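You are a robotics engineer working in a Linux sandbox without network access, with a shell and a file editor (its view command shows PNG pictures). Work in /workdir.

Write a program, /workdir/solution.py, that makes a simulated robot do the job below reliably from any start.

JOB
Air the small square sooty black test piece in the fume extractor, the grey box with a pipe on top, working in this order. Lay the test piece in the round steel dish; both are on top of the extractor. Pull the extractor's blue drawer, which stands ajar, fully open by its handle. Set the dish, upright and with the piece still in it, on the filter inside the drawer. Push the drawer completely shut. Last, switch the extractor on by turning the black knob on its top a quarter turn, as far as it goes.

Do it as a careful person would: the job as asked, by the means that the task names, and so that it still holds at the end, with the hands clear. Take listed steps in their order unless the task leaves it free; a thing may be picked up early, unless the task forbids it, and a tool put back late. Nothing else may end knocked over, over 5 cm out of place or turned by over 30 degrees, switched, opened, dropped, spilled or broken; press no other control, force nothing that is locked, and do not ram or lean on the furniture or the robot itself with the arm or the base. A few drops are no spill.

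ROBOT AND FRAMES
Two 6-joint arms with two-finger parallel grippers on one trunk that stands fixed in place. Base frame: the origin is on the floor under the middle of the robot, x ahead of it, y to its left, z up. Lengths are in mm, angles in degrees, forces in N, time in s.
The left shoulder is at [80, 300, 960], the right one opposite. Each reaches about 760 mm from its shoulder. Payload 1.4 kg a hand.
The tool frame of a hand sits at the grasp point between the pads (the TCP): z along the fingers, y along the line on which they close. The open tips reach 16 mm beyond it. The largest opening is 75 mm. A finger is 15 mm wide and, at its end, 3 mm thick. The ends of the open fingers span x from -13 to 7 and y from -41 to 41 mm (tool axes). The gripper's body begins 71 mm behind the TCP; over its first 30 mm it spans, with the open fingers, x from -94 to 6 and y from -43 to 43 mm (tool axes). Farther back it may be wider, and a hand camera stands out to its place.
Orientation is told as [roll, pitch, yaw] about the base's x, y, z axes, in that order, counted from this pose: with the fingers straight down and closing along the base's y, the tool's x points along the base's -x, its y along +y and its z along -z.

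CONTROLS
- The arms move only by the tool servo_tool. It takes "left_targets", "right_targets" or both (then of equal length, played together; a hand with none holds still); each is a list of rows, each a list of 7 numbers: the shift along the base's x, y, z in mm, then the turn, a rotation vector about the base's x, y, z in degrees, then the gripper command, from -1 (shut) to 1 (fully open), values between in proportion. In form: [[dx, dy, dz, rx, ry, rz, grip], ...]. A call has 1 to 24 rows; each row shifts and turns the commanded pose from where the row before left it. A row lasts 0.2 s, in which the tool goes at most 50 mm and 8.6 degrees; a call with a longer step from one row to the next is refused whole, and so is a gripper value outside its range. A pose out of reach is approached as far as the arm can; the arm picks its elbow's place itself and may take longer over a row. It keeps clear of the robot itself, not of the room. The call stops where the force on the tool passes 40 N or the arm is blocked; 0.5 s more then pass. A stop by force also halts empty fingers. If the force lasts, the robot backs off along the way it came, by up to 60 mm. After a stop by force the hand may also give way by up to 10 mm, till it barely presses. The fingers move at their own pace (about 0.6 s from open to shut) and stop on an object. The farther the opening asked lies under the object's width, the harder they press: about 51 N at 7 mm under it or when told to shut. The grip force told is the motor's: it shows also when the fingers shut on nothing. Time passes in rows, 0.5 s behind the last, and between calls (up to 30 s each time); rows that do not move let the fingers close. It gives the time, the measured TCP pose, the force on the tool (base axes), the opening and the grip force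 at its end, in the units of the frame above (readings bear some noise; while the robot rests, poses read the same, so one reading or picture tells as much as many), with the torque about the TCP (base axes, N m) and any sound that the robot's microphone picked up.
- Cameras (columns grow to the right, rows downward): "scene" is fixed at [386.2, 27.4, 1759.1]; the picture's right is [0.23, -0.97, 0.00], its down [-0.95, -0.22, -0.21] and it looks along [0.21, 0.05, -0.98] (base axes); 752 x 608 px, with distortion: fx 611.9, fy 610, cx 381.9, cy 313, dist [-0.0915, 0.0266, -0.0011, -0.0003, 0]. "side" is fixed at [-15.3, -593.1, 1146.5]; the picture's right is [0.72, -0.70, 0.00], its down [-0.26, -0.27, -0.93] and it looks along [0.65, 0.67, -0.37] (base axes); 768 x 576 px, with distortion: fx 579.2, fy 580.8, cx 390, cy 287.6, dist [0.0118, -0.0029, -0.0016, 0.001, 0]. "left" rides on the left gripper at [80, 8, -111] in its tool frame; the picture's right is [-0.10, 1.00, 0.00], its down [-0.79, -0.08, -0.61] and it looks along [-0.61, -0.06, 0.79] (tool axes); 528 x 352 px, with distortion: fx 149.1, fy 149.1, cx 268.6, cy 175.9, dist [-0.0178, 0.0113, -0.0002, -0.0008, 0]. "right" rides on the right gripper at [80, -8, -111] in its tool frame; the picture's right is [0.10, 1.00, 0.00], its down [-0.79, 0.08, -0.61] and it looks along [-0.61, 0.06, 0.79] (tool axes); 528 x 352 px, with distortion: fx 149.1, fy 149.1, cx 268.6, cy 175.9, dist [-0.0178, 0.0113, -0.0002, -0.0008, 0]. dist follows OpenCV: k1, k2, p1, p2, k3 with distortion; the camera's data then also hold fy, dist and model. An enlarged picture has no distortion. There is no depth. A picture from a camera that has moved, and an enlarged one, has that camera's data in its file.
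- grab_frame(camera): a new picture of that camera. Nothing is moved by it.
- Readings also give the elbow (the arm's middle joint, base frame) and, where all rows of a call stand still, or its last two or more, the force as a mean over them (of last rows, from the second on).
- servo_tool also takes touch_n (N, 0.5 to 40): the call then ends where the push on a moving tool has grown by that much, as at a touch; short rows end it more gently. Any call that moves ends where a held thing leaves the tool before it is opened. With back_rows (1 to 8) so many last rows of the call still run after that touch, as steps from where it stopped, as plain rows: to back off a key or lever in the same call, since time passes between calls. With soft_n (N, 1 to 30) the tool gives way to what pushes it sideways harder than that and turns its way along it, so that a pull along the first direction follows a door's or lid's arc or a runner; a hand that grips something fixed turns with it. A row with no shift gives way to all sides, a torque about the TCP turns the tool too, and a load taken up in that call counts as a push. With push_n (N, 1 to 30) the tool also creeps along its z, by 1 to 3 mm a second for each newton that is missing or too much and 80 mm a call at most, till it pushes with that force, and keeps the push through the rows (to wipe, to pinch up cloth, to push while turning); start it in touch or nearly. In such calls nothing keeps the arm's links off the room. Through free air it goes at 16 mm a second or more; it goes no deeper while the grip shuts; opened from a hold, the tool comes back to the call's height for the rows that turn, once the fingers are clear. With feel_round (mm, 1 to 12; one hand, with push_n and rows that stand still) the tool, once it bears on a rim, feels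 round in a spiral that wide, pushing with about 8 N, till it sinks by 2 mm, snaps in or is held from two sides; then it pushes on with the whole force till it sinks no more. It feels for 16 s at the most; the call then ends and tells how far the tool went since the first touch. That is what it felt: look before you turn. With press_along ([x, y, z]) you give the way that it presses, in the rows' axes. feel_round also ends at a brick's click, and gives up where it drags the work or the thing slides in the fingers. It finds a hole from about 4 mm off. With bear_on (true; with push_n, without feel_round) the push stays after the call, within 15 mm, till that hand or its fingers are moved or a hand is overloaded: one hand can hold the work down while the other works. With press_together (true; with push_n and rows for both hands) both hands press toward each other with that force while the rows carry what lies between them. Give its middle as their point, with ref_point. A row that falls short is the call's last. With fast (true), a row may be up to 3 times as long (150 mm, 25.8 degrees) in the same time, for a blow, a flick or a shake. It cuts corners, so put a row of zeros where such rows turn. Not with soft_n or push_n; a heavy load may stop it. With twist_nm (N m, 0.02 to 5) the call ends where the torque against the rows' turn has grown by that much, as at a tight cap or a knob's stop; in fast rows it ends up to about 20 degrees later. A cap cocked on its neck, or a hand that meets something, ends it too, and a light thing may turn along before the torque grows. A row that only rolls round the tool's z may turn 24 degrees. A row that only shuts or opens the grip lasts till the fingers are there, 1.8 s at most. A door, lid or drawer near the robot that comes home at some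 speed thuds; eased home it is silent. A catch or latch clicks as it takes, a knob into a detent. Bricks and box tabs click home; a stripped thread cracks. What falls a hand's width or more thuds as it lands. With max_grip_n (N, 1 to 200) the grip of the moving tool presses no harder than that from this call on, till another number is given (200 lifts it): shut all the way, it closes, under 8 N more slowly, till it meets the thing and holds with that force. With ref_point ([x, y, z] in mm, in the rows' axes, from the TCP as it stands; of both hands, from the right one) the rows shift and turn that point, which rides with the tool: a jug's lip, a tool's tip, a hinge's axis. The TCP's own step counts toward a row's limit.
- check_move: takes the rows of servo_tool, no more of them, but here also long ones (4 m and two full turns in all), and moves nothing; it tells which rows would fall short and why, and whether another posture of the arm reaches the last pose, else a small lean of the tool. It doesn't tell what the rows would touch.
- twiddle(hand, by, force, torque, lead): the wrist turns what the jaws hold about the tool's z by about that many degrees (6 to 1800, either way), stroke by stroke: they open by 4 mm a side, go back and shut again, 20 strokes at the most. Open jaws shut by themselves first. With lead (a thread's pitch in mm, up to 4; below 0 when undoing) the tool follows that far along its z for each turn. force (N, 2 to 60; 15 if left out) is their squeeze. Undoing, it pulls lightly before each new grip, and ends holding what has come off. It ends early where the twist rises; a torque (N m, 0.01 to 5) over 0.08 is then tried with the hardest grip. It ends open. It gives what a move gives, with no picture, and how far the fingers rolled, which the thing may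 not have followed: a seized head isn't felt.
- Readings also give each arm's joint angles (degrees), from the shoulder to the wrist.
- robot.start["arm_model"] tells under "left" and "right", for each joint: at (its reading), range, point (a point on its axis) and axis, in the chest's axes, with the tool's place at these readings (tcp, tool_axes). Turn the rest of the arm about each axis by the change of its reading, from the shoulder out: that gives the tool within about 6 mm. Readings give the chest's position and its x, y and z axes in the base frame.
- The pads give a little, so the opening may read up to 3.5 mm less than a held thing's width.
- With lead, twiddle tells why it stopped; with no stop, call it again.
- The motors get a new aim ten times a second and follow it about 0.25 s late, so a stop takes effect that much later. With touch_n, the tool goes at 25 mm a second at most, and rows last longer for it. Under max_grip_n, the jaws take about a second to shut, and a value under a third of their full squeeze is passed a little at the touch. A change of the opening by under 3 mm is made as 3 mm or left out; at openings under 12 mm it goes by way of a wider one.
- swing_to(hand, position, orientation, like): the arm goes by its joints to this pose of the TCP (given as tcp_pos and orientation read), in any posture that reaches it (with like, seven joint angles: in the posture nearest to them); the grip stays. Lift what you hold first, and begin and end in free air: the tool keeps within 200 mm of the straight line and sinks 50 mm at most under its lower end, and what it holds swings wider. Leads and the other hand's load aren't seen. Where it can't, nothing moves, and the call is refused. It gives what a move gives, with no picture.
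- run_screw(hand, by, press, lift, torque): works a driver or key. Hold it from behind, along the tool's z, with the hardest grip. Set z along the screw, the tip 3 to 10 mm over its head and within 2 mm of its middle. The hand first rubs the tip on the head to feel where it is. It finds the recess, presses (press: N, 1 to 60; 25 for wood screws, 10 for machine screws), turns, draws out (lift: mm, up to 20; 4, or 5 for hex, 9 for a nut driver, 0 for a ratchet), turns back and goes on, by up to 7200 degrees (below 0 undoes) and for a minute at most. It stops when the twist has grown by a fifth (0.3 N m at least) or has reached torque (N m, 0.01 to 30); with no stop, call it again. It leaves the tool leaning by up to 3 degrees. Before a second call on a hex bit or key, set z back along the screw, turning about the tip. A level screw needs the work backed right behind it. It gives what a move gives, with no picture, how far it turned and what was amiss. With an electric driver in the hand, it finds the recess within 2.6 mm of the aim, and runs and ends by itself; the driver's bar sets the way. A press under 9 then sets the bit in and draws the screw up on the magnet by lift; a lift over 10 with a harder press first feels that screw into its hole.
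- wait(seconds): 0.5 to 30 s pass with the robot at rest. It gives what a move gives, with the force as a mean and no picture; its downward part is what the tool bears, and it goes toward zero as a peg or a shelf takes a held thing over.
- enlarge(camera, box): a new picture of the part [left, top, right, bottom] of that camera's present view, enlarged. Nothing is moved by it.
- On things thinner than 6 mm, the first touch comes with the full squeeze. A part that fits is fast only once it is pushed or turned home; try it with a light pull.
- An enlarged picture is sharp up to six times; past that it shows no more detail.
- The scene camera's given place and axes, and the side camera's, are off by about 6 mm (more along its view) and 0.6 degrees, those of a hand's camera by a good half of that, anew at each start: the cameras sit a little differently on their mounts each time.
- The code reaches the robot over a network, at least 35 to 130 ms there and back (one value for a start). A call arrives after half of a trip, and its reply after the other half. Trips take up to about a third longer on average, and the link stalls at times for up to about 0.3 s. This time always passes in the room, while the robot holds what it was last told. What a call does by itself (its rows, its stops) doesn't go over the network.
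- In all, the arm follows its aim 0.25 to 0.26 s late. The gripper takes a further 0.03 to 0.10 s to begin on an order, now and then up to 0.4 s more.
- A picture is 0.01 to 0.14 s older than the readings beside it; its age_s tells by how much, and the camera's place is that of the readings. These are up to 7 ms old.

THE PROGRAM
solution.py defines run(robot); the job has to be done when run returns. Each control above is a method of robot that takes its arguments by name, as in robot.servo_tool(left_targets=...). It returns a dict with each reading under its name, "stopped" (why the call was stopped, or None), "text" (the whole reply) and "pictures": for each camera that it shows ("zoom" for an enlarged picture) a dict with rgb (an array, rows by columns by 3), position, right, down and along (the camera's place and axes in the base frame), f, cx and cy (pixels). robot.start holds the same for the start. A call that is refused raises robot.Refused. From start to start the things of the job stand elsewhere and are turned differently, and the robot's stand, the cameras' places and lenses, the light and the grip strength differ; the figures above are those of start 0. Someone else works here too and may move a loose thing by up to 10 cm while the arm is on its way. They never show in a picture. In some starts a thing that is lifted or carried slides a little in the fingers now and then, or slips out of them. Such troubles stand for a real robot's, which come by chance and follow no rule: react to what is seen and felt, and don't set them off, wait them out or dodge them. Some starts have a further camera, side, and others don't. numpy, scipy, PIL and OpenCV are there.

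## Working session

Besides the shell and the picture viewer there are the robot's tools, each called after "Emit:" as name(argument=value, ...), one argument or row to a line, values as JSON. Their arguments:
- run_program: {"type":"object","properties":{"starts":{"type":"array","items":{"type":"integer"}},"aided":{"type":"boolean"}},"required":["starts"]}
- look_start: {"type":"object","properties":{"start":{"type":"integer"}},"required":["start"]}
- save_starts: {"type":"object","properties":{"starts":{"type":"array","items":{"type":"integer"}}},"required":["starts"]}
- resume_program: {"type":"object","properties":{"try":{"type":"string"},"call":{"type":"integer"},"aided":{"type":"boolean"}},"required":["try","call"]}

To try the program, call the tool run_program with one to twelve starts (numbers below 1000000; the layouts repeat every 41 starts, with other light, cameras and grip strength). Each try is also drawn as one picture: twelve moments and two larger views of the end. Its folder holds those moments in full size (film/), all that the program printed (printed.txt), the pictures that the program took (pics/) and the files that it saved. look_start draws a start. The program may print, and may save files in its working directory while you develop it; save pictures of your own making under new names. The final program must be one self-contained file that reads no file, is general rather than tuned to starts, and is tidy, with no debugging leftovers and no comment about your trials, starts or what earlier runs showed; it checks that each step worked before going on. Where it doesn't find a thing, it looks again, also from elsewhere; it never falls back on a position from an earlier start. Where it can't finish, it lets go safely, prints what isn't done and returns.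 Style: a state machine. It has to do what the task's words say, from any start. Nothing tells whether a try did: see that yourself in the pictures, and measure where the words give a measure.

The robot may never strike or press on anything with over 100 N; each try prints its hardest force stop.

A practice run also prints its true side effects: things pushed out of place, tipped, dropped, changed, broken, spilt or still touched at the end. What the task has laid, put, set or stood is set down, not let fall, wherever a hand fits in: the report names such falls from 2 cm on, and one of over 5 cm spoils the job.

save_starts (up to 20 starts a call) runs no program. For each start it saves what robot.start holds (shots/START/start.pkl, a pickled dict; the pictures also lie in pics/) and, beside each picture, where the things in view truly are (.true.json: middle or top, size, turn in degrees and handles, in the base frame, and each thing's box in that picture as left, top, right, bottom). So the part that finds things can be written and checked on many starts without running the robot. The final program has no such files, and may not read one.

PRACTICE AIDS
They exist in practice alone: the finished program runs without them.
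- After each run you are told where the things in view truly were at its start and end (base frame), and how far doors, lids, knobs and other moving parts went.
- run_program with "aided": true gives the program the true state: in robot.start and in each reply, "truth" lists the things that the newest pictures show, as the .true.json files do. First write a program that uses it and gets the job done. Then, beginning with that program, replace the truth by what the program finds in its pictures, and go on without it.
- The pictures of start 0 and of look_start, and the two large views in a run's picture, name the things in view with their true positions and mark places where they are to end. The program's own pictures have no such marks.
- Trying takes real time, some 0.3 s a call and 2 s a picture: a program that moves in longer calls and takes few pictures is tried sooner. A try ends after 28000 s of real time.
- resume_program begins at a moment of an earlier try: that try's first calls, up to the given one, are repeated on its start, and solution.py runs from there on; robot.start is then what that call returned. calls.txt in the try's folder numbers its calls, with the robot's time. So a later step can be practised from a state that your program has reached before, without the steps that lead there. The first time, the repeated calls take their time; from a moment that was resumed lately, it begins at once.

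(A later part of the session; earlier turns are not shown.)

```bash
cd /workdir && cat src/c_vision.py src/d_arm.py
```

```text
# ---------------------------------------------------------------------------------- outlines
# An outline is an array with one row for each sample of an edge: its point, its direction, a
# direction toward its inner side, the channel that shows it, the sign of the step from the outer
# to the inner side (0: either), and its weight.

DARK, LIGHT, EITHER, BLUE, YELLOW = (0, -1), (0, 1), (0, 0), (1, 1), (1, -1)
POINT, ALONG, INWARD, CHANNEL, SIGN, WEIGHT = slice(0, 3), slice(3, 6), slice(6, 9), 9, 10, 11


def samples(points, along, inward, look, weight):
    rows = np.empty((len(points), 12))
    rows[:, POINT], rows[:, ALONG], rows[:, INWARD], rows[:, CHANNEL:] = points, along, inward, (*look, weight)
    return rows


def line(a, b, inward, look, count, weight=1.0):
    a, b = np.asarray(a, float), np.asarray(b, float)
    return samples(a + np.c_[np.linspace(0, 1, count + 2)[1:-1]] * (b - a), unit(b - a), inward, look, weight)


def ring(centre, radius, look, count, weight=1.0):
    angles = np.arange(count) * 2 * np.pi / count
    out = np.c_[np.cos(angles), np.sin(angles), np.zeros(count)]
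    return samples(centre + radius * out, np.cross(Z, out), -out, look, weight)


def facing(rows, eye, slope=0.0):
    """Which samples of a ring lie on the side of its wall that the eye sees from outside."""
    return ((-rows[:, INWARD] - slope * Z) * unit(eye - rows[:, POINT])).sum(1) > 0.03


def patch(centre, u, v, look, spacing):
    return [line(centre + s * a - b, centre + s * a + b, -s * unit(a), look, int(2 * np.linalg.norm(b) / spacing) + 2)
            for a, b in ((u, v), (v, u)) for s in (-1, 1)]


def rod(a, b, radius, eye, look, count, weight=1.0):
    a, b = np.asarray(a, float), np.asarray(b, float)
    aside = unit(np.cross(b - a, eye - a))
    return [line(a + s * radius * aside, b + s * radius * aside, -s * aside, look, count, weight) for s in (-1, 1)]


def block(centre, half, rounding, eye, look, spacing, crease=0.0, underside=True):
    """The silhouette of a block with rounded edges, and the creases round its top with their weight."""
    edges, axes = [np.empty((0, 12))], np.eye(3)
    for (i, j, k), si, sj in itertools.product(((0, 1, 2), (0, 2, 1), (1, 2, 0)), (-1, 1), (-1, 1)):
        first, second, reach = si * axes[i], sj * axes[j], (half[k] - rounding) * axes[k]
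        core = centre + (half[i] - rounding) * first + (half[j] - rounding) * second
        shown = [(eye - core) @ normal > rounding for normal in (first, second)]
        count = int(2 * half[k] / spacing) + 1
        if second[2] < 0 and not underside or count < 3:
            continue
        if shown[0] != shown[1]:
            out = unit(np.cross(reach, eye - core))
            out *= np.sign(out @ (first + second))
            middle = core + rounding * out
            edges.append(line(middle - reach, middle + reach, -out, EITHER if crease and k == 2 else look, count))
        elif crease and shown[0] and second[2] > 0:
            middle = core + rounding * unit(first + second)
            edges.append(line(middle - reach, middle + reach, second - first, LIGHT, count, crease))
    return edges


def extractor_outline(eye):
    edges = block(-HEAD_DEPTH / 2 * Z, (TOP_HALF, TOP_HALF, HEAD_DEPTH / 2), HEAD_ROUNDING, eye, LIGHT, 12,
                  crease=0.25, underside=False)
    pipe = np.r_[PIPE_AT, 0]
    edges += rod(pipe + 60 * Z, pipe + 320 * Z, PIPE_RADIUS, eye, EITHER, 10, 0.3)
    if eye[2] > 5:
        foot = ring(pipe, COLLAR_RADIUS, BLUE, 36)
        edges += patch(np.array(DISPLAY_AT), DISPLAY_HALF[0] * X, DISPLAY_HALF[1] * Y, DARK, 8)
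        edges += [foot[facing(foot, eye)], *rod(pipe + 4 * Z, pipe + (COLLAR_HEIGHT - 4) * Z, COLLAR_RADIUS, eye, BLUE, 5)]
    if unit(eye - NOTICE_AT)[1] < -0.2:
        edges += patch(np.array(NOTICE_AT), NOTICE_HALF[0] * X, NOTICE_HALF[1] * Z, YELLOW, 14)
    return np.vstack(edges)


def drawer_outline(eye):
    bar = (HANDLE_HALF - 15) * X
    parts = np.vstack(patch(np.array(FILTER_TOP), FILTER_HALF[0] * X, FILTER_HALF[1] * Y, DARK, 10)
                      + rod(HANDLE_AT - bar, HANDLE_AT + bar, HANDLE_RADIUS, eye, EITHER, 10, 0.5))
    front, = solids("drawer", np.eye(4))
    return np.vstack([*block(np.array(FRONT_AT), FRONT_HALF, 3.0, eye, BLUE, 10), parts[~front.hides(eye, parts[:, POINT], 4.0)]])


def piece_outline(eye):
    return np.vstack(block(PIECE_HALF[2] * Z, PIECE_HALF, 0.8, eye, DARK, 5.5))


def dish_outline(eye):
    rim = ring(DISH_HEIGHT * Z, DISH_RADIUS, DARK, 72)
    near = facing(rim, eye, 0.25)
    rim[near, SIGN], rim[near, WEIGHT] = 0, 0.5
    foot = ring(2 * Z, DISH_FOOT_RADIUS, LIGHT, 40, 0.3)
    floor = ring(DISH_FLOOR * Z, DISH_FLOOR_RADIUS, LIGHT, 48, 0.7)
    return np.vstack([rim, foot[facing(foot, eye, 0.6)], floor[~Bowl(np.eye(4)).hides(eye, floor[:, POINT])]])


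def knob_outline(eye):
    half = (*RIDGE_HALF, (KNOB_HEIGHT - KNOB_FOOT) / 2)
    ridge = np.vstack(block((KNOB_FOOT + half[2]) * Z, half, 2.0, eye, DARK, 3.0, underside=False))
    foot, shoulder = ring(0 * Z, KNOB_RADIUS, DARK, 24), ring(KNOB_FOOT * Z, KNOB_RADIUS, DARK, 24)
    disc = np.vstack([foot[facing(foot, eye)], shoulder[~facing(shoulder, eye)]])
    sight = ridge[:, POINT] - eye
    behind = eye + sight * np.c_[(KNOB_FOOT - eye[2]) / sight[:, 2]]
    on_disc = np.hypot(behind[:, 0], behind[:, 1]) < KNOB_RADIUS
    ridge[on_disc, SIGN], ridge[on_disc, WEIGHT] = 0, 0.3
    covered = Box((-half[0], -half[1], KNOB_FOOT), (half[0], half[1], KNOB_HEIGHT)).hides(eye, disc[:, POINT], 1.0)
    return np.vstack([ridge, disc[~covered]])


def fingers_outline(eye):
    """The open fingers in the tool's frame, as the hand's own camera sees them."""
    edges = [line((7, 8, SLIDE_EDGE), (7, 22, SLIDE_EDGE), -Z, DARK, 5)]
    for sign in (-1, 1):
        back = np.array([(7, sign * y, z) for y, z in FINGER_BACK])
        edges += [line(a, b, -sign * Y, DARK, count) for a, b, count in zip(back, back[1:], (12, 14, 3))]
        edges.append(line(back[0] - 3 * sign * Y, back[0], -Z, DARK, 1))
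        edges.append(line(*(np.array(FINGER_SLANT) * (1, sign, 1)), sign * Y, DARK, 16))
    return np.vstack(edges)


OUTLINES = {"extractor": extractor_outline, "drawer": drawer_outline, "piece": piece_outline,
            "dish": dish_outline, "knob": knob_outline, "fingers": fingers_outline}


def plan_view(name):
    """A thing's outline as seen from straight above."""
    if name == "piece":
        return np.vstack(patch(2 * PIECE_HALF[2] * Z, PIECE_HALF[0] * X, PIECE_HALF[1] * Y, DARK, 4))
    if name == "dish":
        return ring(DISH_HEIGHT * Z, DISH_RADIUS, DARK, 90)
    return np.vstack(patch(0 * Z, (TOP_HALF - 2) * X, (TOP_HALF - 2) * Y, LIGHT, 10)
                     + patch(np.array(DISPLAY_AT), DISPLAY_HALF[0] * X, DISPLAY_HALF[1] * Y, DARK, 10)
                     + [ring(np.r_[PIPE_AT, 0], COLLAR_RADIUS, BLUE, 48)])


def solids(name, place):
    """The bodies of a thing that block the view."""
    if name == "extractor":
        inner, pipe = TOP_HALF - 4, pose(np.r_[PIPE_AT, 0])
        return [Box((-inner, -inner, -TOP_HEIGHT), (inner, inner, -4)), Drum(PIPE_RADIUS - 3, 0, 1500, pipe),
                Drum(COLLAR_RADIUS - 3, 0, COLLAR_HEIGHT, pipe)]
    if name == "drawer":
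        return [Box(np.subtract(FRONT_AT, FRONT_HALF) + 2, np.add(FRONT_AT, FRONT_HALF) - 2, place)]
    if name == "dish":
        return [Bowl(place)]
    if name == "knob":
        return [Drum(KNOB_RADIUS + 2, 0, KNOB_HEIGHT, place)]
    return [Box((-27, -27, 0), (27, 27, 9), place)]


# ---------------------------------------------------------------------------------- pictures

Fit = namedtuple("Fit", "camera places support seen information")


class View:
    """A picture with its camera's pose in the extractor's frame and the robot's parts that block it."""

    def __init__(self, picture, camera, screens=(), pivot=None):
        self.camera, self.screens, self.pivot = camera, list(screens), np.eye(4) if pivot is None else pivot
        self.focal = np.array([picture["f"], picture.get("fy", picture["f"])])
        self.centre = np.array([picture["cx"], picture["cy"]])
        self.distortion = picture.get("dist", np.zeros(5))
        self.rgb = picture["rgb"]
        rgb = cv2.GaussianBlur(np.asarray(picture["rgb"], np.float32), (0, 0), 0.7)
        grey = rgb.mean(2)
        rgb /= np.median((rgb[::4, ::4] + 1) / (grey[::4, ::4, None] + 1), axis=(0, 1))
        self.channels = np.dstack([grey, rgb[..., 2] - (rgb[..., 0] + rgb[..., 1]) / 2])
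        self.size = np.array(grey.shape[::-1])

    def project(self, points, camera=None):
        local = apply(inv(self.camera if camera is None else camera), points)
        flat = np.clip(local[..., :2] / np.maximum(local[..., 2:], 1e-3), -2.5, 2.5)
        x, y = flat[..., 0], flat[..., 1]
        k1, k2, p1, p2, k3 = self.distortion
        r2 = x * x + y * y
        gain = np.maximum(1 + r2 * (k1 + r2 * (k2 + r2 * k3)), 0.8)
        bent = np.stack([x * gain + 2 * p1 * x * y + p2 * (r2 + 2 * x * x),
                         y * gain + 2 * p2 * x * y + p1 * (r2 + 2 * y * y)], -1)
        return bent * self.focal + self.centre

    def read(self, pixels):
        flat = np.clip(pixels.reshape(-1, 2), 0, self.size - 1.001)
        (column, row), (right, down) = flat.astype(int).T, (flat % 1).T[..., None]
        image = self.channels
        upper = image[row, column] * (1 - right) + image[row, column + 1] * right
        lower = image[row + 1, column] * (1 - right) + image[row + 1, column + 1] * right
        return (upper * (1 - down) + lower * down).reshape(pixels.shape)

    def shows(self, points, bodies=(), camera=None):
        """Which points lie in the picture with nothing in front of them."""
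        camera = self.camera if camera is None else camera
        pixels = self.project(points, camera)
        clear = ((pixels > 3) & (pixels < self.size - 4)).all(-1)
        as_told = apply(self.camera @ inv(camera), points)
        for screen in self.screens:
            clear &= ~screen.hides(self.camera[:3, 3], as_told, 4.0)
        for body in bodies:
            clear &= ~body.hides(camera[:3, 3], points)
        return clear

    def normals(self, rows, place, camera=None):
        """The pixels of an outline's samples and their unit normals toward the inner side."""
        pixels, ahead, inner = (self.project(apply(place, rows[:, POINT] + step), camera)
                                for step in (0, rows[:, ALONG], rows[:, INWARD]))
        normals = unit((ahead - pixels)[:, ::-1] * (1, -1))
        return pixels, normals * np.c_[np.sign((normals * (inner - pixels)).sum(1))]

    def steps(self, rows, pixels, normals, reach, keep):
        """The offsets and strengths of the likeliest edges along each normal."""
        offsets = np.arange(-reach - 3, reach + 4.0)
        grid = pixels[:, None] + offsets[:, None] * normals[:, None]
        aside = (normals[:, ::-1] * (1.2, -1.2))[:, None]
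        both = (self.read(grid) + self.read(grid + aside) + self.read(grid - aside)) / 3
        profile = np.where(np.c_[rows[:, CHANNEL]] > 0, both[..., 1], both[..., 0])
        slope, sign = np.gradient(profile, axis=1), np.c_[rows[:, SIGN]]
        slope = np.where(sign == 0, np.abs(slope), slope * sign)
        level = cv2.blur(both[..., 0], (7, 1))[:, 3:-3] + 25
        before, here, after = slope[:, 2:-4], slope[:, 3:-3], slope[:, 4:-2]
        contrast = np.where((here > before) & (here >= after), np.maximum(here / level - 0.008, 0), 0)
        fine = offsets[3:-3] + np.clip((after - before) / np.maximum(2 * (2 * here - before - after), 1e-6), -1, 1)
        best = np.argsort(-contrast, axis=1)[:, :keep]
        contrast = np.take_along_axis(contrast, best, 1)
        return np.take_along_axis(fine, best, 1), contrast / (contrast + 0.015)

    def outline(self, name, places, camera):
        """The samples of a thing's outline that this view can show."""
        rows = OUTLINES[name](apply(inv(places[name]), camera[:3, 3]))
        bodies = [body for other in places if other != name or name == "extractor" for body in solids(other, places[other])]
        return rows[self.shows(apply(places[name], rows[:, POINT]), bodies, camera)]

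    def fit(self, places, spreads):
        """Move the camera and the things until their outlines lie on the picture's edges.

        spreads holds six standard deviations for each thing that may move, in its own axes, and for
        "camera", in the axes of the view's pivot.
        """
        fitted = list(places if "camera" in spreads else spreads)
        free = [(name, axis) for name in spreads for axis in range(6) if spreads[name][axis] > 0]

        def poses(state):
            moves = {name: np.zeros(6) for name in ("camera", *places)}
            for (name, axis), value in zip(free, state):
                moves[name][axis] = value * spreads[name][axis]
            return (self.pivot @ nudge(moves["camera"]) @ inv(self.pivot) @ self.camera,
                    {name: places[name] @ nudge(moves[name]) for name in places})

        def pixels_at(state):
            camera, moved = poses(state)
            return self.project(np.vstack([apply(moved[name], shown[name][:, POINT]) for name in fitted]), camera)

        state, prior, chance = np.zeros(len(free)), np.eye(len(free)), np.random.default_rng(0)
        for scatter, tries in ((1.2, 96), (0.35, 32), (0.08, 8), (0, 1), (0, 1)):
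            camera, moved = poses(state)
            shown = {name: self.outline(name, moved, camera) for name in fitted}
            rows = np.vstack(list(shown.values()))
            if len(rows) < 10:
                return Fit(self.camera, places, dict.fromkeys(places, 0.0), dict.fromkeys(places, 0), None)
            pixels, normals = map(np.vstack, zip(*(self.normals(shown[name], moved[name], camera) for name in fitted)))
            slopes = np.stack([((pixels_at(state + 0.01 * e) - pixels) * normals).sum(1) * 100 for e in prior], 1)
            doubt = scatter * np.linalg.norm(slopes, axis=1)
            reach = int(np.clip(2.5 * np.percentile(doubt, 80), 4, 70))
            offsets, strengths = self.steps(rows, pixels, normals, reach, 5 if scatter else 3)
            points = np.vstack([apply(moved[name], shown[name][:, POINT]) for name in fitted])
            sharp = np.hypot(0.6, 0.6 * self.focal[0] / apply(inv(camera), points)[:, 2])
            moves = scatter * chance.standard_normal((tries, len(free)))
            moves[0] = 0
            for share in (0.4, 0.3, 0.2, 0.15, 0.1, 0.07, 0.05, 0.05):
                blur = np.hypot(sharp, share * doubt)
                misses = offsets - (moves @ slopes.T)[..., None]
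                votes = strengths * np.exp(-0.5 * (misses / np.c_[blur]) ** 2)
                total = votes.sum(-1)
                weights = rows[:, WEIGHT] * total / (total + 0.1) / blur ** 2
                pull = (weights * (votes * misses).sum(-1) / (total + 1e-9)) @ slopes - state - moves
                curvature = (slopes.T * weights[:, None]) @ slopes + prior
                moves = moves + np.linalg.solve(curvature, pull[..., None])[..., 0]
            best = np.argmax(votes.max(-1) @ rows[:, WEIGHT] - 0.5 * ((state + moves) ** 2).sum(1))
            state = state + moves[best]

        owners = np.repeat(fitted, [len(shown[name]) for name in fitted])
        matched = votes[best].max(-1) * rows[:, WEIGHT]
        support = {name: matched[owners == name].sum() / max(rows[owners == name, WEIGHT].sum(), 1) for name in fitted}
        self.last = (rows, owners, pixels, normals, misses[best], votes[best], points)
        count = sum(name == "camera" for name, _ in free)
        information = None
        if count == 6:
            index = [k for k, (name, _) in enumerate(free) if name == "camera"]
            scale = np.outer(spreads["camera"], spreads["camera"])
            information = (np.linalg.inv(np.linalg.inv(curvature[best])[np.ix_(index, index)]) - np.eye(6)) / scale
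        return Fit(*poses(state), support, {name: len(shown[name]) for name in fitted}, information)

    def sweep(self, rows, plane, half, cell, yaws, count):
        """The likeliest places of a flat outline within a square of a plane."""
        size = int(np.linalg.norm(rows[:, :2], axis=1).max() / cell) + 1
        ticks = cell * np.arange(-int(half / cell) - size, int(half / cell) + size + 1)
        grid = apply(plane, np.dstack([*np.meshgrid(ticks, ticks), np.full((len(ticks),) * 2, rows[:, 2].max())]))
        flat = cv2.GaussianBlur(self.read(self.project(grid)), (0, 0), 0.7)
        slopes = np.stack(np.gradient(flat, axis=(1, 0)), -1) / (flat[..., :1, None] + 25)
        slopes *= self.shows(grid)[..., None, None] / (np.linalg.norm(slopes, axis=-1, keepdims=True) + 0.06)
        slopes = slopes.reshape(len(ticks), len(ticks), 4).astype(np.float32)
        scores = []
        for yaw in yaws:
            pattern = np.zeros((2 * size + 1, 2 * size + 1, 2, 2), np.float32)
            cells = np.rint(rows[:, POINT] @ rot("z", -yaw) / cell).astype(int) + size
            step = unit((rows[:, INWARD] @ rot("z", -yaw))[:, :2]) * np.c_[rows[:, SIGN] * rows[:, WEIGHT]]
            np.add.at(pattern, (cells[:, 1], cells[:, 0], rows[:, CHANNEL].astype(int)), step)
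            scores.append(cv2.matchTemplate(slopes, pattern.reshape(2 * size + 1, -1, 4), cv2.TM_CCORR))
        scores, ticks, found = np.array(scores), ticks[size:-size], []
        for _ in range(count):
            turn, row, column = np.unravel_index(scores.argmax(), scores.shape)
            found.append(plane @ pose((ticks[column], ticks[row], 0), rot("z", yaws[turn])))
            alike = np.abs(wrap(np.subtract(yaws, yaws[turn]))) < 86
            scores[alike, max(row - 5, 0):row + 6, max(column - 5, 0):column + 6] = -np.inf
        return found


def camera_of(picture):
    axes = np.array([picture["right"], picture["down"], picture["along"]]).T
    return pose(picture["position"], Rotation.from_matrix(axes).as_matrix())


# -------------------------------------------------------------------------------------- arms

class Setback(Exception):
    """A step has not worked."""


class Arm:
    """One arm. It learns from its own camera where the hand truly is, and makes up for sticking joints.

    A posture holds the joints' true angles; the readings differ from it by offsets and droop.
    """

    def __init__(self, robot, side, base):
        self.robot, self.side, self.told_base = robot, side, base
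        self.reply = robot.start
        self.aim = tool_of(robot.start, side)
        self.play = np.zeros(6)
        self.gap = WIDEST
        self.load = {}
        self.mount = inv(self.aim) @ camera_of(robot.start["pictures"][side])
        self.mount_known = False
        self.errors = np.zeros(12)
        self.doubt = np.diag(np.square([0.7, 0.9, 1.2, 2.2, 2.2, 2.2, 11, 11, 7, 0.3, 0.3, 0.8]))
        self.base = base
        self.home = self.reading

    @property
    def reading(self):
        return joints_of(self.reply, self.side)

    @property
    def posture(self):
        return self.posture_at(self.reading)

    @property
    def tool(self):
        return self.tool_at(self.posture)

    @property
    def opening(self):
        return self.reply[self.side + "_opening"]

    @property
    def shoulder(self):
        return apply(self.base, ARM_BASE[self.side])

    def posture_at(self, reading):
        return reading + self.errors[:6] + droop(reading)

    def reading_at(self, posture):
        return posture - self.errors[:6] - droop(posture - self.errors[:6])

    def tool_at(self, posture):
        return self.base @ forward(self.side, posture)

    def room(self, posture):
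        return -np.inf if posture is None else joint_room(self.reading_at(posture))

    def solve(self, tool, room=0.0):
        """The posture for a tool pose, or None if it leaves the joints less room than that."""
        posture = backward(self.side, inv(self.base) @ tool)
        return posture if self.room(posture) >= room else None

    def toward(self, tool):
        """The posture for a tool pose that is drawn toward the shoulder as far as need be."""
        inward = unit((self.shoulder - tool[:3, 3]) * (1, 1, 0))
        for distance in range(0, 60, 2):
            posture = self.solve(pose(distance * inward) @ tool, -2.0)
            if posture is not None:
                return posture
        raise Setback(f"a pose is out of the {self.side} arm's reach")

    def bearing(self, point):
        return np.degrees(np.arctan2(*(point - self.shoulder)[1::-1]))

    def sensitivity(self):
        """How the tool's pose, in its own axes, changes with each unknown error."""
        moved = [self.base @ nudge(step[6:]) @ forward(self.side, self.posture + step[:6]) for step in 0.01 * np.eye(12)]
        return 100 * np.array([difference(np.eye(4), inv(self.tool) @ tool) for tool in moved]).T

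    def spread(self):
        slopes = self.sensitivity()
        return np.hypot(np.sqrt(np.diag(slopes @ self.doubt @ slopes.T)), [3, 3, 3, 0.7, 0.7, 0.7])

    def learn(self, seen_tool, information):
        """One step of a Kalman filter over the joints' offsets and the base's place."""
        slopes = self.sensitivity()
        self.doubt[:6, :6] += np.diag(np.square([0.15, 0.12, 0.15, 0.25, 0.25, 0.2]))
        noise = 3 * np.linalg.inv(information + 1e-4 * np.eye(6)) + np.diag(np.square([0.4] * 3 + [0.12] * 3))
        gain = self.doubt @ slopes.T @ np.linalg.inv(slopes @ self.doubt @ slopes.T + noise)
        self.errors += gain @ difference(np.eye(4), inv(self.tool) @ seen_tool)
        self.doubt -= gain @ slopes @ self.doubt
        self.base = self.told_base @ nudge(self.errors[6:])

    def lead(self):
        """How far each joint's command lies from its reading."""
        commanded = backward(self.side, self.aim)
        return np.zeros(6) if commanded is None else commanded - self.reading

    def sag(self, posture):
        """How far each joint's command has to lead for the arm to bear its load."""
        def energy(q):
            return sum(WEIGHT_OF[name] * (forward(self.side, q) @ held)[2, 3] for name, held in self.load.items()) / 1000

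        torques = np.degrees([energy(posture + step) - energy(posture) for step in np.eye(6)])
        return np.degrees(torques / STIFFNESS)

    def send(self, aims, **options):
        """Run the commanded pose through these poses. Tells whether the call ran to its end."""
        before, lead, poses = self.reading, self.lead(), [self.aim, *aims]
        rows = [[*map(float, difference(a, b)), 2 * self.gap / WIDEST - 1] for a, b in zip(poses, poses[1:])]
        self.reply = self.robot.servo_tool(**{self.side + "_targets": rows}, **options)
        self.aim = poses[-1]
        there = tool_of(self.reply, self.side)
        if "now the measured one" in (self.reply["stopped"] or ""):
            self.aim = there
        elif self.reply["stopped"]:
            along = [pose(a[:3, 3] + share * row[:3], (nudge(share * row[:6]) @ a)[:3, :3])
                     for a, row in zip(poses, np.array(rows)) for share in np.linspace(0, 1, 21)]
            self.aim = min(along, key=lambda aim: np.linalg.norm(difference(aim, there)))
        if "as far as the arm can" in self.reply["text"]:
            self.play = np.clip(self.reading - before, -STICTION, STICTION)
            self.aim = forward(self.side, self.reading + self.play + self.sag(self.reading))
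        else:
            self.play = np.clip(self.play + self.lead() - lead, -1.3 * STICTION, 1.3 * STICTION)
        return not self.reply["stopped"]

    def follow(self, postures, pace, strain=1.5, **options):
        """Go through the postures at pace mm a row, keeping at most strain degrees of what else now loads the joints."""
        postures = [self.posture, *postures]
        path = np.array([self.reading] + [self.reading_at(blend(a, b, share)) for a, b in zip(postures, postures[1:])
                                          for share in np.linspace(0, 1, 17)[1:]])
        load, play = self.lead() - self.play, self.play
        sags = np.linspace(self.sag(postures[0]), self.sag(postures[-1]), len(path))
        kept = np.clip(load - sags[0], -strain, strain)
        commands = [path[0] + self.lead()]
        for count, (a, b) in enumerate(zip(path, path[1:]), 1):
            play = np.clip(play + 2.5 * (b - a), np.minimum(play, -STICTION), np.maximum(play, STICTION))
            eased = load + min(count / 8, 1) * (sags[count] + kept - load)
            commands.append(np.clip(b + eased + play, JOINT_LOW - 3, JOINT_HIGH + 3))
        poses = [forward(self.side, command) for command in commands]
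        steps = np.array([difference(a, b) for a, b in zip(poses, poses[1:])])
        rows = np.maximum(np.linalg.norm(steps[:, :3], axis=1) / pace,
                          np.linalg.norm(steps[:, 3:], axis=1) / min(0.3 * pace, 5.0))
        clock = np.r_[0, np.cumsum(rows + 1e-6)]
        stops = np.linspace(0, clock[-1], int(clock[-1] / 23) + 2)
        for begin, end in zip(stops, stops[1:]):
            times = begin + (end - begin) * np.sin(np.linspace(0, np.pi / 2, int(end - begin) + 3)[1:]) ** 2
            aims = np.array([np.interp(times, clock, joint) for joint in np.transpose(commands)]).T
            if not self.send([forward(self.side, aim) for aim in aims], **options):
                return False
        return True

    def move(self, postures, pace, strain=1.5):
        if not self.follow(postures, pace, strain):
            raise Setback(f"the {self.side} arm was stopped: {self.reply['stopped']}")

    def reach(self, tool, pace=10.0, within=None, strain=1.5):
        """Go to a nearby tool pose and, if asked, correct until the hand rests within so many mm of it."""
        posture = self.toward(tool)
        self.move([posture], pace, strain)
        for _ in range(5 if within else 0):
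            miss = difference(self.tool, self.tool_at(posture))
            if np.linalg.norm(miss[:3]) < within and np.linalg.norm(miss[3:]) < 0.7 * within:
                break
            self.move([posture], pace, strain + 2)

    def grip(self, gap, force=200.0):
        self.gap = gap
        self.send([self.aim] * 6, max_grip_n=force)

    def hand_bodies(self, tool):
        return hand_boxes(tool, self.opening) + [body for name, held in self.load.items() for body in solids(name, tool @ held)]

    def bodies(self):
        camera = Box((0, -22, -138), (104, 22, -104), self.tool)
        return [*self.hand_bodies(self.tool), camera, *arm_drums(self.side, self.posture, self.base)]
```

```bash
cd /workdir && cat src/e_scene.py src/f_plan.py
```

```text
# ------------------------------------------------------------------------------------- scene

FREEDOM = {"drawer": (0, 1.5, 0, 0, 0, 0), "knob": (0, 0, 0, 0, 0, 2), "dish": (1, 1, 0, 0, 0, 0),
           "piece": (1, 1, 0, 0, 0, 1.5)}
SLIPS = ((2, 1.2, 2, 1.2, 3, 1.2), (7, 1.2, 7, 2, 12, 2))
CAMERA_SLACK = (1.5, 1.5, 2.5, 0.7, 0.7, 0.3)
ENOUGH = {"extractor": (0.42, 30), "drawer": (0.42, 15), "knob": (0.5, 20), "dish": (0.42, 45), "piece": (0.66, 24)}


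def holds(fit, name):
    support, count = ENOUGH[name]
    return fit.support[name] >= support and fit.seen[name] >= count


def merit(fit, name):
    return (fit.support[name] - 0.3) * fit.seen[name]


class Scene:
    """What the cameras have told about the extractor, the things on it and the arms."""

    def __init__(self, robot):
        self.robot = robot
        self.places = {"extractor": np.eye(4)}
        self.cameras = {}
        self.arms = {}

    def picture(self, camera):
        return self.robot.grab_frame(camera=camera)["pictures"][camera]

    def find_extractor(self, pictures, reply):
        """Place the fixed cameras and the robot's base in the extractor's frame. Gives the base, or None."""
        def view_from(picture, base):
            screens = [body for side in ARM_BASE for body in arm_drums(side, joints_of(reply, side), base)
                       + hand_boxes(base @ tool_of(reply, side), WIDEST)]
            return View(picture, base @ camera_of(picture), screens)

        def fitted(picture, base, spread):
            view = view_from(picture, base)
            return view.fit({"extractor": np.eye(4)}, {"camera": spread})

        level = pose((300, 0, TOP_HEIGHT))
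        guesses = [(fitted(picture, inv(guess), (8, 8, 8, 0.6, 0.6, 1.5)), picture) for picture in pictures.values()
                   for guess in view_from(picture, np.eye(4)).sweep(plan_view("extractor"), level, 900, 8, range(0, 360, 3), 4)]
        fit, picture = max(guesses, key=lambda guess: merit(guess[0], "extractor"))
        if merit(fit, "extractor") < 40:
            return None
        bases = []
        for name, other in pictures.items():
            own = fitted(other, fit.camera @ inv(camera_of(picture)), (15, 15, 12, 0.8, 0.8, 1.0))
            if holds(own, "extractor"):
                self.cameras[name] = View(other, own.camera)
                bases.append(camera_of(other) @ inv(own.camera))
        self.cameras = dict(sorted(self.cameras.items(), key=lambda item: -unit(item[1].camera[:3, 3])[2]))
        mean = np.mean(bases, axis=0)
        return inv(pose((*mean[:2, 3], TOP_HEIGHT), rot("z", yaw_of(mean))))

    def fixed_view(self, camera, name):
        """An enlarged picture of the region in which a thing can be."""
        if name == "knob":
            region = [(middle - 45, middle + 45) for middle in KNOB_AT]
        else:
            front = HANDLE_AT[1] - (DRAWER_TRAVEL if name == "drawer" else self.drawer_out)
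            region = [(-TOP_HALF, TOP_HALF), (front, -150 if name == "drawer" else TOP_HALF), (FILTER_TOP[2], DISH_HEIGHT)]
        whole = self.cameras[camera]
        pixels = np.clip(whole.project(list(itertools.product(*region))), 0, whole.size - 1).astype(int)
        if np.ptp(pixels, axis=0).min() < 30:
            picture = self.picture(camera)
        else:
            picture = self.robot.enlarge(camera=camera, box=[*pixels.min(0).tolist(), *pixels.max(0).tolist()])["pictures"]["zoom"]
        return View(picture, whole.camera, [body for arm in self.arms.values() for body in arm.bodies()])

    def hand_view(self, arm):
        """A picture from the hand. It tells the arm where it truly is, and how its load sits in the fingers."""
        picture = self.picture(arm.side)
        if not arm.mount_known and arm.opening > WIDEST - 1:
            fit = View(picture, arm.mount, pivot=arm.mount).fit({"fingers": np.eye(4)}, {"camera": (3, 3, 4.5, 0.3, 0.3, 0.3)})
            if fit.support["fingers"] > 0.5:
                arm.mount, arm.mount_known = fit.camera, True
        if arm.load:
            self.check_load(arm, View(picture, arm.mount, hand_boxes(np.eye(4), arm.opening)))
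        others = [body for other in self.arms.values() if other is not arm for body in other.bodies()]
        spreads = {name: 1.5 * np.array(FREEDOM[name]) for name in self.places if name in FREEDOM}
        view = View(picture, arm.tool @ arm.mount, arm.hand_bodies(arm.tool) + others, arm.tool)
        fit = view.fit(self.places, {"camera": arm.spread(), **spreads})
        if sum(merit(fit, name) for name in ("extractor", "drawer") if name in self.places) > 12:
            view.camera, view.pivot = fit.camera, fit.camera @ inv(arm.mount)
            view.screens = arm.hand_bodies(view.pivot) + others
            arm.learn(view.pivot, fit.information)
        return view

    @staticmethod
    def check_load(arm, view):
        name, held = next(iter(arm.load.items()))
        near, far = (view.fit({name: held}, {"camera": spread}) for spread in SLIPS)
        fit = far if far.support[name] > near.support[name] + 0.12 else near
        if holds(fit, name):
            arm.load = {each: arm.mount @ inv(fit.camera) @ place for each, place in arm.load.items()}

    def guesses(self, view, name):
        """Places from which to look for a thing that isn't where it was."""
        if name == "drawer":
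            return [pose(-out * Y) for out in np.arange(0, DRAWER_TRAVEL + 1, 30)]
        if name == "knob":
            return [pose(KNOB_AT, rot("z", angle)) for angle in np.linspace(KNOB_ON, KNOB_OFF, 5)]
        planes = [(np.eye(4), TOP_HALF)]
        if self.drawer_out > DRAWER_TRAVEL / 2:
            planes.append((self.filter, FILTER_HALF[0]))
        if name == "piece" and "dish" in self.places:
            planes.append((self.places["dish"] @ pose(DISH_FLOOR * Z), 36))
        yaws = range(0, 90, 6) if name == "piece" else [0]
        return [guess for plane, half in planes for guess in view.sweep(plan_view(name), plane, half, 3, yaws, 2)]

    def spot(self, view, name):
        """Find a thing in a view and note its place. Tells whether it was found."""
        spreads = {name: 6 * np.array(FREEDOM[name]), **({"camera": CAMERA_SLACK} if name == "drawer" else {})}
        others = {"extractor": np.eye(4)} if name == "drawer" else self.places

        def fits_from(guesses):
            fits = [view.fit({**others, name: guess}, spreads) for guess in guesses]
            return [fit for fit in fits if holds(fit, name)]

        fits = fits_from([self.places[name]] if name in self.places else [])
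        if not fits or name in ("drawer", "knob"):
            fits += fits_from(self.guesses(view, name))
        if fits:
            self.places[name] = max(fits, key=lambda fit: merit(fit, name)).places[name]
        return bool(fits)

    def take(self, arm, *names):
        arm.load = {name: inv(arm.tool) @ self.places.pop(name) for name in names}

    def leave(self, arm):
        """Note the arm's load as standing level on what lies under it."""
        for name, held in arm.load.items():
            place = arm.tool @ held
            x, y = place[:2, 3]
            height = FILTER_BED if y < -TOP_HALF else 0.0
            if name == "piece" and np.hypot(*(self.places["dish"][:2, 3] - (x, y))) < DISH_RADIUS:
                height += DISH_FLOOR
            self.places[name] = pose((x, y, height), rot("z", yaw_of(place)))
        arm.load = {}

    def slide(self, out):
        """Note the drawer, with what is in it, as that far out."""
        shift = pose((self.drawer_out - out) * Y)
        for name in ("drawer", *self.in_drawer):
            self.places[name] = shift @ self.places[name]

    @property
    def in_drawer(self):
        return [name for name, place in self.places.items() if place[2, 3] < -HEAD_DEPTH]

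    @property
    def piece_in_dish(self):
        x, y, z = self.places["piece"][:3, 3] - self.places["dish"][:3, 3]
        return np.hypot(x, y) < DISH_FLOOR_RADIUS and -5 < z < DISH_HEIGHT

    @property
    def dish_on_filter(self):
        x, y, z = np.abs(self.places["dish"][:3, 3] - self.filter[:3, 3])
        return x < FILTER_HALF[0] - DISH_WALL_FOOT and y < FILTER_HALF[1] - DISH_WALL_FOOT and z < 5

    @property
    def drawer_out(self):
        return -self.places["drawer"][1, 3] if "drawer" in self.places else 0.0

    @property
    def filter(self):
        return self.places["drawer"] @ pose((*FILTER_TOP[:2], FILTER_BED))

    @property
    def knob_angle(self):
        return 90 + wrap(yaw_of(self.places["knob"]) - 90, 180)

    def obstacles(self, arm, without=(), **moved):
        """Everything that an arm has to keep off, by name."""
        places = {name: place for name, place in {**self.places, **moved}.items() if name not in without}
        pipe, far = pose(np.r_[PIPE_AT, 0]), 3000
        found = {"extractor": [Box((-TOP_HALF, -TOP_HALF, -TOP_HEIGHT), (TOP_HALF, TOP_HALF, 0))],
                 "room": [Drum(COLLAR_RADIUS + 5, 0, far, pipe), Box((WORK_ROOM_RIGHT, -far, -far), (far, far, far)),
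                          Box((15, -far, -far), (far, WORK_ROOM_FRONT, far))],
                 "robot": [Box((-85, -428, 792), (160, 428, 898), arm.base), Drum(80, 0, far, arm.base)]
                 + [body for other in self.arms.values() if other is not arm for body in other.bodies()],
                 "knob": [Drum(RIDGE_HALF[0] + 1, 0, KNOB_HEIGHT, pose(KNOB_AT))]}
        if "drawer" in places:
            drawer, (_, y, z) = places["drawer"], HANDLE_AT
            found["drawer"] = [Box(np.subtract(FRONT_AT, FRONT_HALF), np.add(FRONT_AT, FRONT_HALF), drawer)]
            found["filter"] = [Box((-TRAY_HALF, -TOP_HALF, -250), (TRAY_HALF, 100, FILTER_TOP[2]), drawer)]
            found["handle"] = [Box((-HANDLE_HALF - HANDLE_RADIUS, y - HANDLE_RADIUS, z - HANDLE_RADIUS),
                                   (HANDLE_HALF + HANDLE_RADIUS, FRONT_AT[1], z + HANDLE_RADIUS), drawer)]
        if "dish" in places:
            found["dish"] = [Bowl(places["dish"])]
            found["dish floor"] = [Drum(DISH_FLOOR_RADIUS, 0, DISH_FLOOR, places["dish"])]
        if "piece" in places:
            found["piece"] = [Box((-PIECE_HALF[0], -PIECE_HALF[1], 0), np.multiply(PIECE_HALF, (1, 1, 2)), places["piece"])]
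        return found


# ---------------------------------------------------------------------------------- planning
# A planner yields (rating, choice) pairs. A grip holds the tool's pose and the way to leave it,
# both in the frame of its thing.

Grip = namedtuple("Grip", "arm tool gap away shift", defaults=[None])
SURFACES = ("extractor", "filter", "dish floor")
HANDLE_GAP, WALL_GAP, RIDGE_GAP, PIECE_RELEASE_GAP = 36.0, 28.0, 26.0, 62.0
WALL_FLARE = 16.0
EASY_REACH = 630.0
PIECE_POINTS = np.array(list(itertools.product((-25, 0, 25), (-25, 0, 25), (0, 8))), float)
DISH_POINTS = np.vstack([ring(height * Z, radius, DARK, count)[:, POINT] for height, radius, count in (
    (0, 0, 1), (0, 30, 8), (0, DISH_WALL_FOOT, 20), (DISH_HEIGHT / 2, 69, 20), (DISH_HEIGHT, DISH_RADIUS, 20))])
POINTS_OF = {"piece": PIECE_POINTS, "dish": DISH_POINTS}


def clearance(arm, posture, opening, obstacles, touching=(), ignoring=(), load=None):
    """The least distance of the arm, and of the points of its load, from the obstacles.

    The fingertips and the load may come near those named in touching.
    """
    local = hand_points(arm.side, round(opening))
    tips = local[:, 2] > -20
    if load is not None:
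        local, tips = np.vstack([local, load]), np.r_[tips, np.ones(len(load), bool)]
    _, elbow, wrist, hand = apply(arm.base, skeleton(arm.side, posture))
    motor = hand + 40 * arm.base[:3, :3] @ rot("zy", posture[0], posture[1:4].sum() - 180) @ X
    links = np.vstack([np.linspace(elbow, wrist, 6), hand, motor])
    points = np.vstack([apply(arm.tool_at(posture), local), links])
    radii, tips = np.r_[np.zeros(len(local)), np.full(len(links), 42.0)], np.r_[tips, np.zeros(len(links), bool)]
    least = np.inf
    for name, bodies in obstacles.items():
        chosen = ~tips if name in touching else slice(None)
        for body in bodies if name not in ignoring else ():
            least = min(least, (body.distance(points[chosen]) - radii[chosen]).min())
    return least


def route(arm, goal, obstacles, margin):
    """A low way to a posture that keeps the margin, or as much of it as its ends allow. None if there is none."""
    start, opening = arm.posture, arm.opening
    load = np.vstack([apply(held, POINTS_OF[name]) for name, held in arm.load.items()]) if arm.load else None
    ends = [(arm.tool_at(end), clearance(arm, end, opening, obstacles, load=load)) for end in (start, goal)]
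    least_room = min(0, arm.room(start), arm.room(goal)) - 3

    def allowed(posture):
        tool = arm.tool_at(posture)
        wanted = min(margin, *(free - 2 + 0.15 * np.linalg.norm(difference(end, tool)) for end, free in ends))
        return arm.room(posture) >= least_room and clearance(arm, posture, opening, obstacles, load=load) >= wanted

    def clear(a, b):
        count = int(np.linalg.norm(difference(arm.tool_at(a), arm.tool_at(b))[:3]) / 14 + np.abs(b - a).max() / 8) + 3
        return all(allowed(blend(a, b, share)) for share in np.linspace(0, 1, count)[:0:-1])

    if clear(start, goal):
        return [goal]
    heights = [end[2, 3] for end, _ in ends]
    for extra, retreat in sorted(itertools.product((0, 20, 40, 70, 110, 170, 240), (0, 70, 150)), key=sum):
        over = [raised(end, max(heights) + extra - height, retreat) for end, height in zip((start, goal), heights)]
        if load is None:
            over = [arm.posture_at(np.clip(arm.reading_at(via), JOINT_LOW, JOINT_HIGH)) for via in over]
        if all(clear(a, b) for a, b in zip([start, *over], [*over, goal])):
            return [*over, goal]
    return detour(start, goal, clear)


def detour(start, goal, clear):
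    """Grow random ways from both ends until two of them can be joined."""
    chance, trees = np.random.default_rng(0), ([[start]], [[goal]])
    for attempt in range(600):
        own, other = trees[attempt % 2], trees[1 - attempt % 2]
        way = own[chance.integers(len(own))]
        via = blend(way[-1], other[0][0], chance.uniform() ** 3)
        via = raised(via, chance.uniform(-40, 160), chance.uniform(-130, 130)) + chance.uniform(-25, 25) * np.eye(6)[0]
        if not clear(way[-1], via):
            continue
        own.append([*way, via])
        for rest in (other[0], min(other, key=lambda each: np.linalg.norm(each[-1] - via))):
            if clear(via, rest[-1]):
                whole = (own[-1] + rest[::-1])[::-1 if attempt % 2 else 1]
                for k in range(len(whole) - 2, 0, -1):
                    if clear(whole[k - 1], whole[k + 1]):
                        del whole[k]
                return whole[1:]
    return None


def hand_pose(point, azimuth, tilt, bank=0.0, roll=0.0, at=(0, 0, 0)):
    """The tool pose that has its own point `at` on `point`, with the fingers tilted toward the azimuth."""
    rotation = rot("zxyz", azimuth, bank, -tilt, roll) @ FINGERS_DOWN
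    return pose(point - rotation @ at, rotation)


def lifted(tool, height):
    return pose(height * Z) @ tool


def backed(tool, distance):
    return tool @ pose(-distance * Z)


def tip_height(tool):
    return apply(tool, TIP_CORNERS)[:, 2].min()


def best_of(candidates):
    return max(candidates, key=lambda pair: pair[0], default=(0, None))[1]


def leading(candidates, count=None):
    return sorted(candidates, key=lambda pair: -pair[0])[:count]


def ease(arm, tool, gap, obstacles, least=3.0, **exceptions):
    """A rating of the room that a tool pose leaves round the arm and in its joints, or None if there is too little."""
    posture = arm.solve(tool)
    if posture is None:
        return None
    free = clearance(arm, posture, gap, obstacles, **exceptions)
    return min(free, 14.0) + 0.5 * min(arm.room(posture), 16.0) if free >= least else None


def piece_lays(scene, arm, in_hand):
    """Tool poses that rest the held piece on the dish's floor."""
    floor = apply(scene.places["dish"], DISH_FLOOR * Z)
    obstacles, load = scene.obstacles(arm, without=("piece",)), apply(in_hand, PIECE_POINTS)
    level = np.degrees(np.arctan2(-in_hand[0, 2], -in_hand[2, 2]))
    for swing, slant, ahead in itertools.product(range(-60, 61, 20), range(-24, 25, 8), (-12, 0, 12)):
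        azimuth = arm.bearing(floor) + swing
        tool = hand_pose(floor + ahead * rot("z", azimuth) @ X, azimuth, level + slant, at=load.mean(0))
        tool = lifted(tool, floor[2] - min(apply(tool, load)[:, 2].min(), tip_height(tool)))
        rating = ease(arm, tool, PIECE_RELEASE_GAP, obstacles, touching=SURFACES, load=load)
        if rating is not None:
            yield rating - 0.4 * abs(slant) - 0.25 * abs(ahead) - 0.02 * abs(swing), tool


def piece_tool(azimuth, tilt, short):
    """The tool pose astride the piece, short of its middle by that much, with the fingertips on what it lies on."""
    tool = hand_pose(-short * rot("z", azimuth) @ X, azimuth, tilt, at=(4, 0, 12))
    return lifted(tool, -tip_height(tool))


def piece_grips(scene, arm, then_lay=True):
    """Grips that are sure enough to carry the piece and, if asked, let it be laid in the dish."""
    place, obstacles = scene.places["piece"], scene.obstacles(arm, without=("piece",))
    for tilt in range(4, 69, 4):
        options = []
        for side, skew, short in itertools.product(range(0, 360, 90), (-14, -7, 0, 7, 14), (0, 5, 10)):
            tool = piece_tool(side + skew, tilt, short)
            rating = ease(arm, place @ tool, WIDEST, obstacles, 5.0, touching=SURFACES)
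            if rating is not None:
                options.append((rating - 0.4 * abs(skew) - 0.5 * short - 0.08 * abs(tilt - 24), tool))
        if options:
            rating, tool = max(options, key=lambda option: option[0])
            after = max((lay for lay, _ in piece_lays(scene, arm, inv(tool))), default=None) if then_lay else 0.0
            if after is not None:
                yield rating + 0.7 * after, Grip(arm, tool, WIDEST, Z)


def piece_drags(scene, arm):
    """Pinches of the piece's near end, each with a shift over the top that makes it easier to take."""
    place, obstacles = scene.places["piece"], scene.obstacles(arm, without=("piece",))
    middle, bearing = place[:3, 3], arm.bearing(place[:3, 3])
    others = [body for name in ("room", "knob", "dish") for body in obstacles[name]]

    def free(point):
        return min(TOP_HALF - np.abs(point[:2]).max(), *(body.distance(point + 5 * Z) - 15 for body in others))

    pinches, shifts = [], []
    for side, skew in itertools.product(range(0, 360, 90), range(-30, 31, 5)):
        corner = np.sqrt(2) * PIECE_HALF[0] * np.sin(np.radians(45 - abs(skew)))
        for tilt, bite in itertools.product((*range(10, 40, 10), *range(40, 81, 2)), (2, 5, 8, 12)):
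            tool = piece_tool(side + skew, tilt, max(corner - bite, 0))
            rating = ease(arm, place @ tool, WIDEST, obstacles, 2.0, touching=SURFACES)
            if rating is not None:
                pinches.append((0.8 * rating + bite - 0.1 * abs(skew) - 0.05 * tilt, tool))
    for swing, length in itertools.product(range(-80, 81, 10), range(20, 121, 10)) if pinches else ():
        shift = -length * rot("z", bearing + swing) @ X
        if all(free(point) >= min(free(middle) - 1, 40) for point in np.linspace(middle, middle + shift, 8)):
            too_far = max(np.linalg.norm((middle + shift - arm.shoulder)[:2]) - EASY_REACH, 0)
            shifts.append((min(free(middle + shift), 70) - too_far - 0.1 * length, shift))
    for (rating, tool), (worth, shift) in itertools.product(leading(pinches, 4), leading(shifts, 40)):
        stages = (pose(share * shift + 4 * Z) @ place @ tool for share in (0.25, 0.5, 0.75, 1))
        if all(ease(arm, stage, WIDEST, obstacles, 2.0, touching=SURFACES) is not None for stage in stages):
            yield rating + 0.2 * worth, Grip(arm, tool, WIDEST, Z, shift)


def dish_sets(scene, arm, in_hand, spots):
    """Tool poses that stand the held dish upright on one of the rated spots."""
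    obstacles, load = scene.obstacles(arm, without=("piece", "dish")), apply(in_hand, DISH_POINTS)
    for (worth, spot), yaw in itertools.product(spots, range(0, 360, 15)):
        tool = pose(spot, rot("z", yaw)) @ inv(in_hand)
        rating = ease(arm, tool, WALL_GAP, obstacles, 8.0, touching=("filter" if spot[2] < -1 else "extractor",), load=load)
        if rating is not None:
            yield rating + worth - 0.01 * abs(arm.solve(tool)[5]), tool


def dish_grips(scene, arm, spots):
    """Pinches of the dish's wall with which it can be taken to one of the spots."""
    place, obstacles = scene.places["dish"], scene.obstacles(arm, without=("dish",))
    options = []
    for azimuth, side, tilt in itertools.product(range(0, 360, 15), (-1, 1), range(-10, 51, 10)):
        outward = side * rot("z", azimuth) @ Y
        tool = hand_pose(69.5 * outward + 33 * Z, azimuth, tilt, -side * WALL_FLARE, at=(-2, 0, 0))
        upward = Z + np.tan(np.radians(WALL_FLARE)) * outward
        tool = pose((DISH_FLOOR + 6 - tip_height(tool)) * upward) @ tool
        rating = ease(arm, place @ tool, WALL_GAP, obstacles, touching=SURFACES)
        if rating is not None:
            options.append((rating - 0.12 * abs(tilt - 12), Grip(arm, tool, WALL_GAP, upward)))
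    found = 0
    for rating, grip in leading(options):
        after = max((rating for rating, _ in dish_sets(scene, arm, inv(grip.tool), spots)), default=None)
        if after is not None:
            yield rating + after, grip
            found += 1
        if found == 25:
            break


def filter_spots(scene, _arm):
    return [(-0.3 * np.hypot(x, y), apply(scene.filter, (x, y, 0))) for x, y in ((0, 0), (-25, 0), (25, 0), (0, -18), (0, 18))]


def top_spots(scene, arm):
    """Free spots on the top for the dish, near the arm and out of its way to the piece."""
    obstacles, piece = scene.obstacles(arm), scene.places["piece"][:3, 3]
    others = [body for name in ("room", "knob", "piece") for body in obstacles[name]]
    nearest = min(scene.arms.values(), key=lambda each: np.linalg.norm(each.shoulder - piece))
    lane = Box((-240, -40, 0), (0, 40, 50), pose(piece, rot("z", nearest.bearing(piece))))
    spots = []
    for x, y in itertools.product(range(-135, 136, 15), repeat=2):
        spot = np.array([x, y, 0.0])
        free = min(body.distance(spot + 5 * Z) for body in others) - DISH_RADIUS
        if free > 15 and np.linalg.norm(spot - scene.places.get("dish", pose(1000 * Z))[:3, 3]) > 30:
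            too_far = max(np.linalg.norm((spot - arm.shoulder)[:2]) - EASY_REACH, 0)
            spots.append((0.1 * min(free, 40) + 0.3 * min(lane.distance(spot) - DISH_RADIUS, 50) - 0.15 * too_far, spot))
    return leading(spots, 4)


def lookouts(scene, arm, name):
    """Postures from which the hand's camera overlooks the region of a thing."""
    target = {"drawer": pose(-scene.drawer_out * Y) @ pose(FRONT_AT), "knob": pose(KNOB_AT)}.get(name, scene.places.get(name, pose()))[:3, 3]
    obstacles = scene.obstacles(arm)
    for swing, height in ((0, 130), (35, 200), (-35, 90)):
        options = []
        for short, extra, tilt in itertools.product(range(40, 281, 40), (0, 80, 160), (-20, 0, 20)):
            azimuth = arm.bearing(target) + swing
            tool = hand_pose(target + (height + extra) * Z - short * rot("z", azimuth) @ X, azimuth, tilt)
            if ease(arm, tool, WIDEST, obstacles, 40.0) is not None:
                options.append((-short - extra - abs(tilt), arm.solve(tool)))
        if options:
            yield best_of(options)


def handle_grips(scene, arm, end):
    """Grips on the handle that the arm can keep over the drawer's whole run."""
    stages = [pose(-out * Y) for out in np.linspace(scene.drawer_out, end + (12 if end else -12), 4)]
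    obstacles = [scene.obstacles(arm, scene.in_drawer, drawer=stage) for stage in stages]
    for azimuth, lean, tilt, aside in itertools.product((0, 180), range(20, 91, 10), range(-20, 51, 10), (-25, 0, 25)):
        tool = hand_pose(HANDLE_AT + aside * X, azimuth, tilt, lean if azimuth == 0 else -lean, at=(-6, 0, -2))
        postures = [arm.solve(stage @ tool, 3.0) for stage in stages]
        postures += [arm.solve(backed(stages[k] @ tool, 45)) for k in (0, -1)]
        if any(posture is None for posture in postures):
            continue
        free = min(clearance(arm, posture, HANDLE_GAP, around, ("drawer",), ("handle",))
                   for posture, around in zip(postures, obstacles + [obstacles[0], obstacles[-1]]))
        if free > 8:
            room, lever = min(map(arm.room, postures)), abs(arm.shoulder[0] - aside)
            rating = min(free, 25) + min(room, 15) - 0.15 * abs(tilt - 10) - 0.1 * abs(aside) - 0.04 * lever
            yield rating, Grip(arm, tool, HANDLE_GAP, -tool[:3, 2])


def knob_tool(arm, azimuth):
    """The pose with the fingers on the knob's ridge at that azimuth, leaning no more than the arm's length demands."""
    middle = np.add(KNOB_AT, (KNOB_HEIGHT - 5) * Z)
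    for lean in range(0, 26):
        rotation = rot("zyz", arm.bearing(middle), -lean, azimuth - arm.bearing(middle)) @ FINGERS_DOWN
        tool = pose(middle - rotation @ (-1.5, 0, 6), rotation)
        posture = backward(arm.side, inv(arm.base) @ tool)
        if posture is not None and posture[2] > JOINT_LOW[2] + 5:
            break
    return tool


def knob_grips(scene, arm):
    """Grips on the knob's ridge, rated by how far the wrist can turn it from there."""
    place, obstacles = scene.places["knob"], scene.obstacles(arm)
    left = max(scene.knob_angle - KNOB_ON, 0) + 15
    for flip, ahead in itertools.product((0, 180), range(0, 21, 4)):
        turned = -1
        for turn in np.linspace(ahead, max(left, ahead), 10):
            if ease(arm, knob_tool(arm, scene.knob_angle + flip - turn), RIDGE_GAP, obstacles, ignoring=("knob",)) is None:
                break
            turned = turn
        if turned > ahead:
            tool = knob_tool(arm, scene.knob_angle + flip - ahead)
            yield turned - 0.5 * ahead - (180 - tilt_of(tool)), Grip(arm, inv(place) @ tool, RIDGE_GAP, Z)
```

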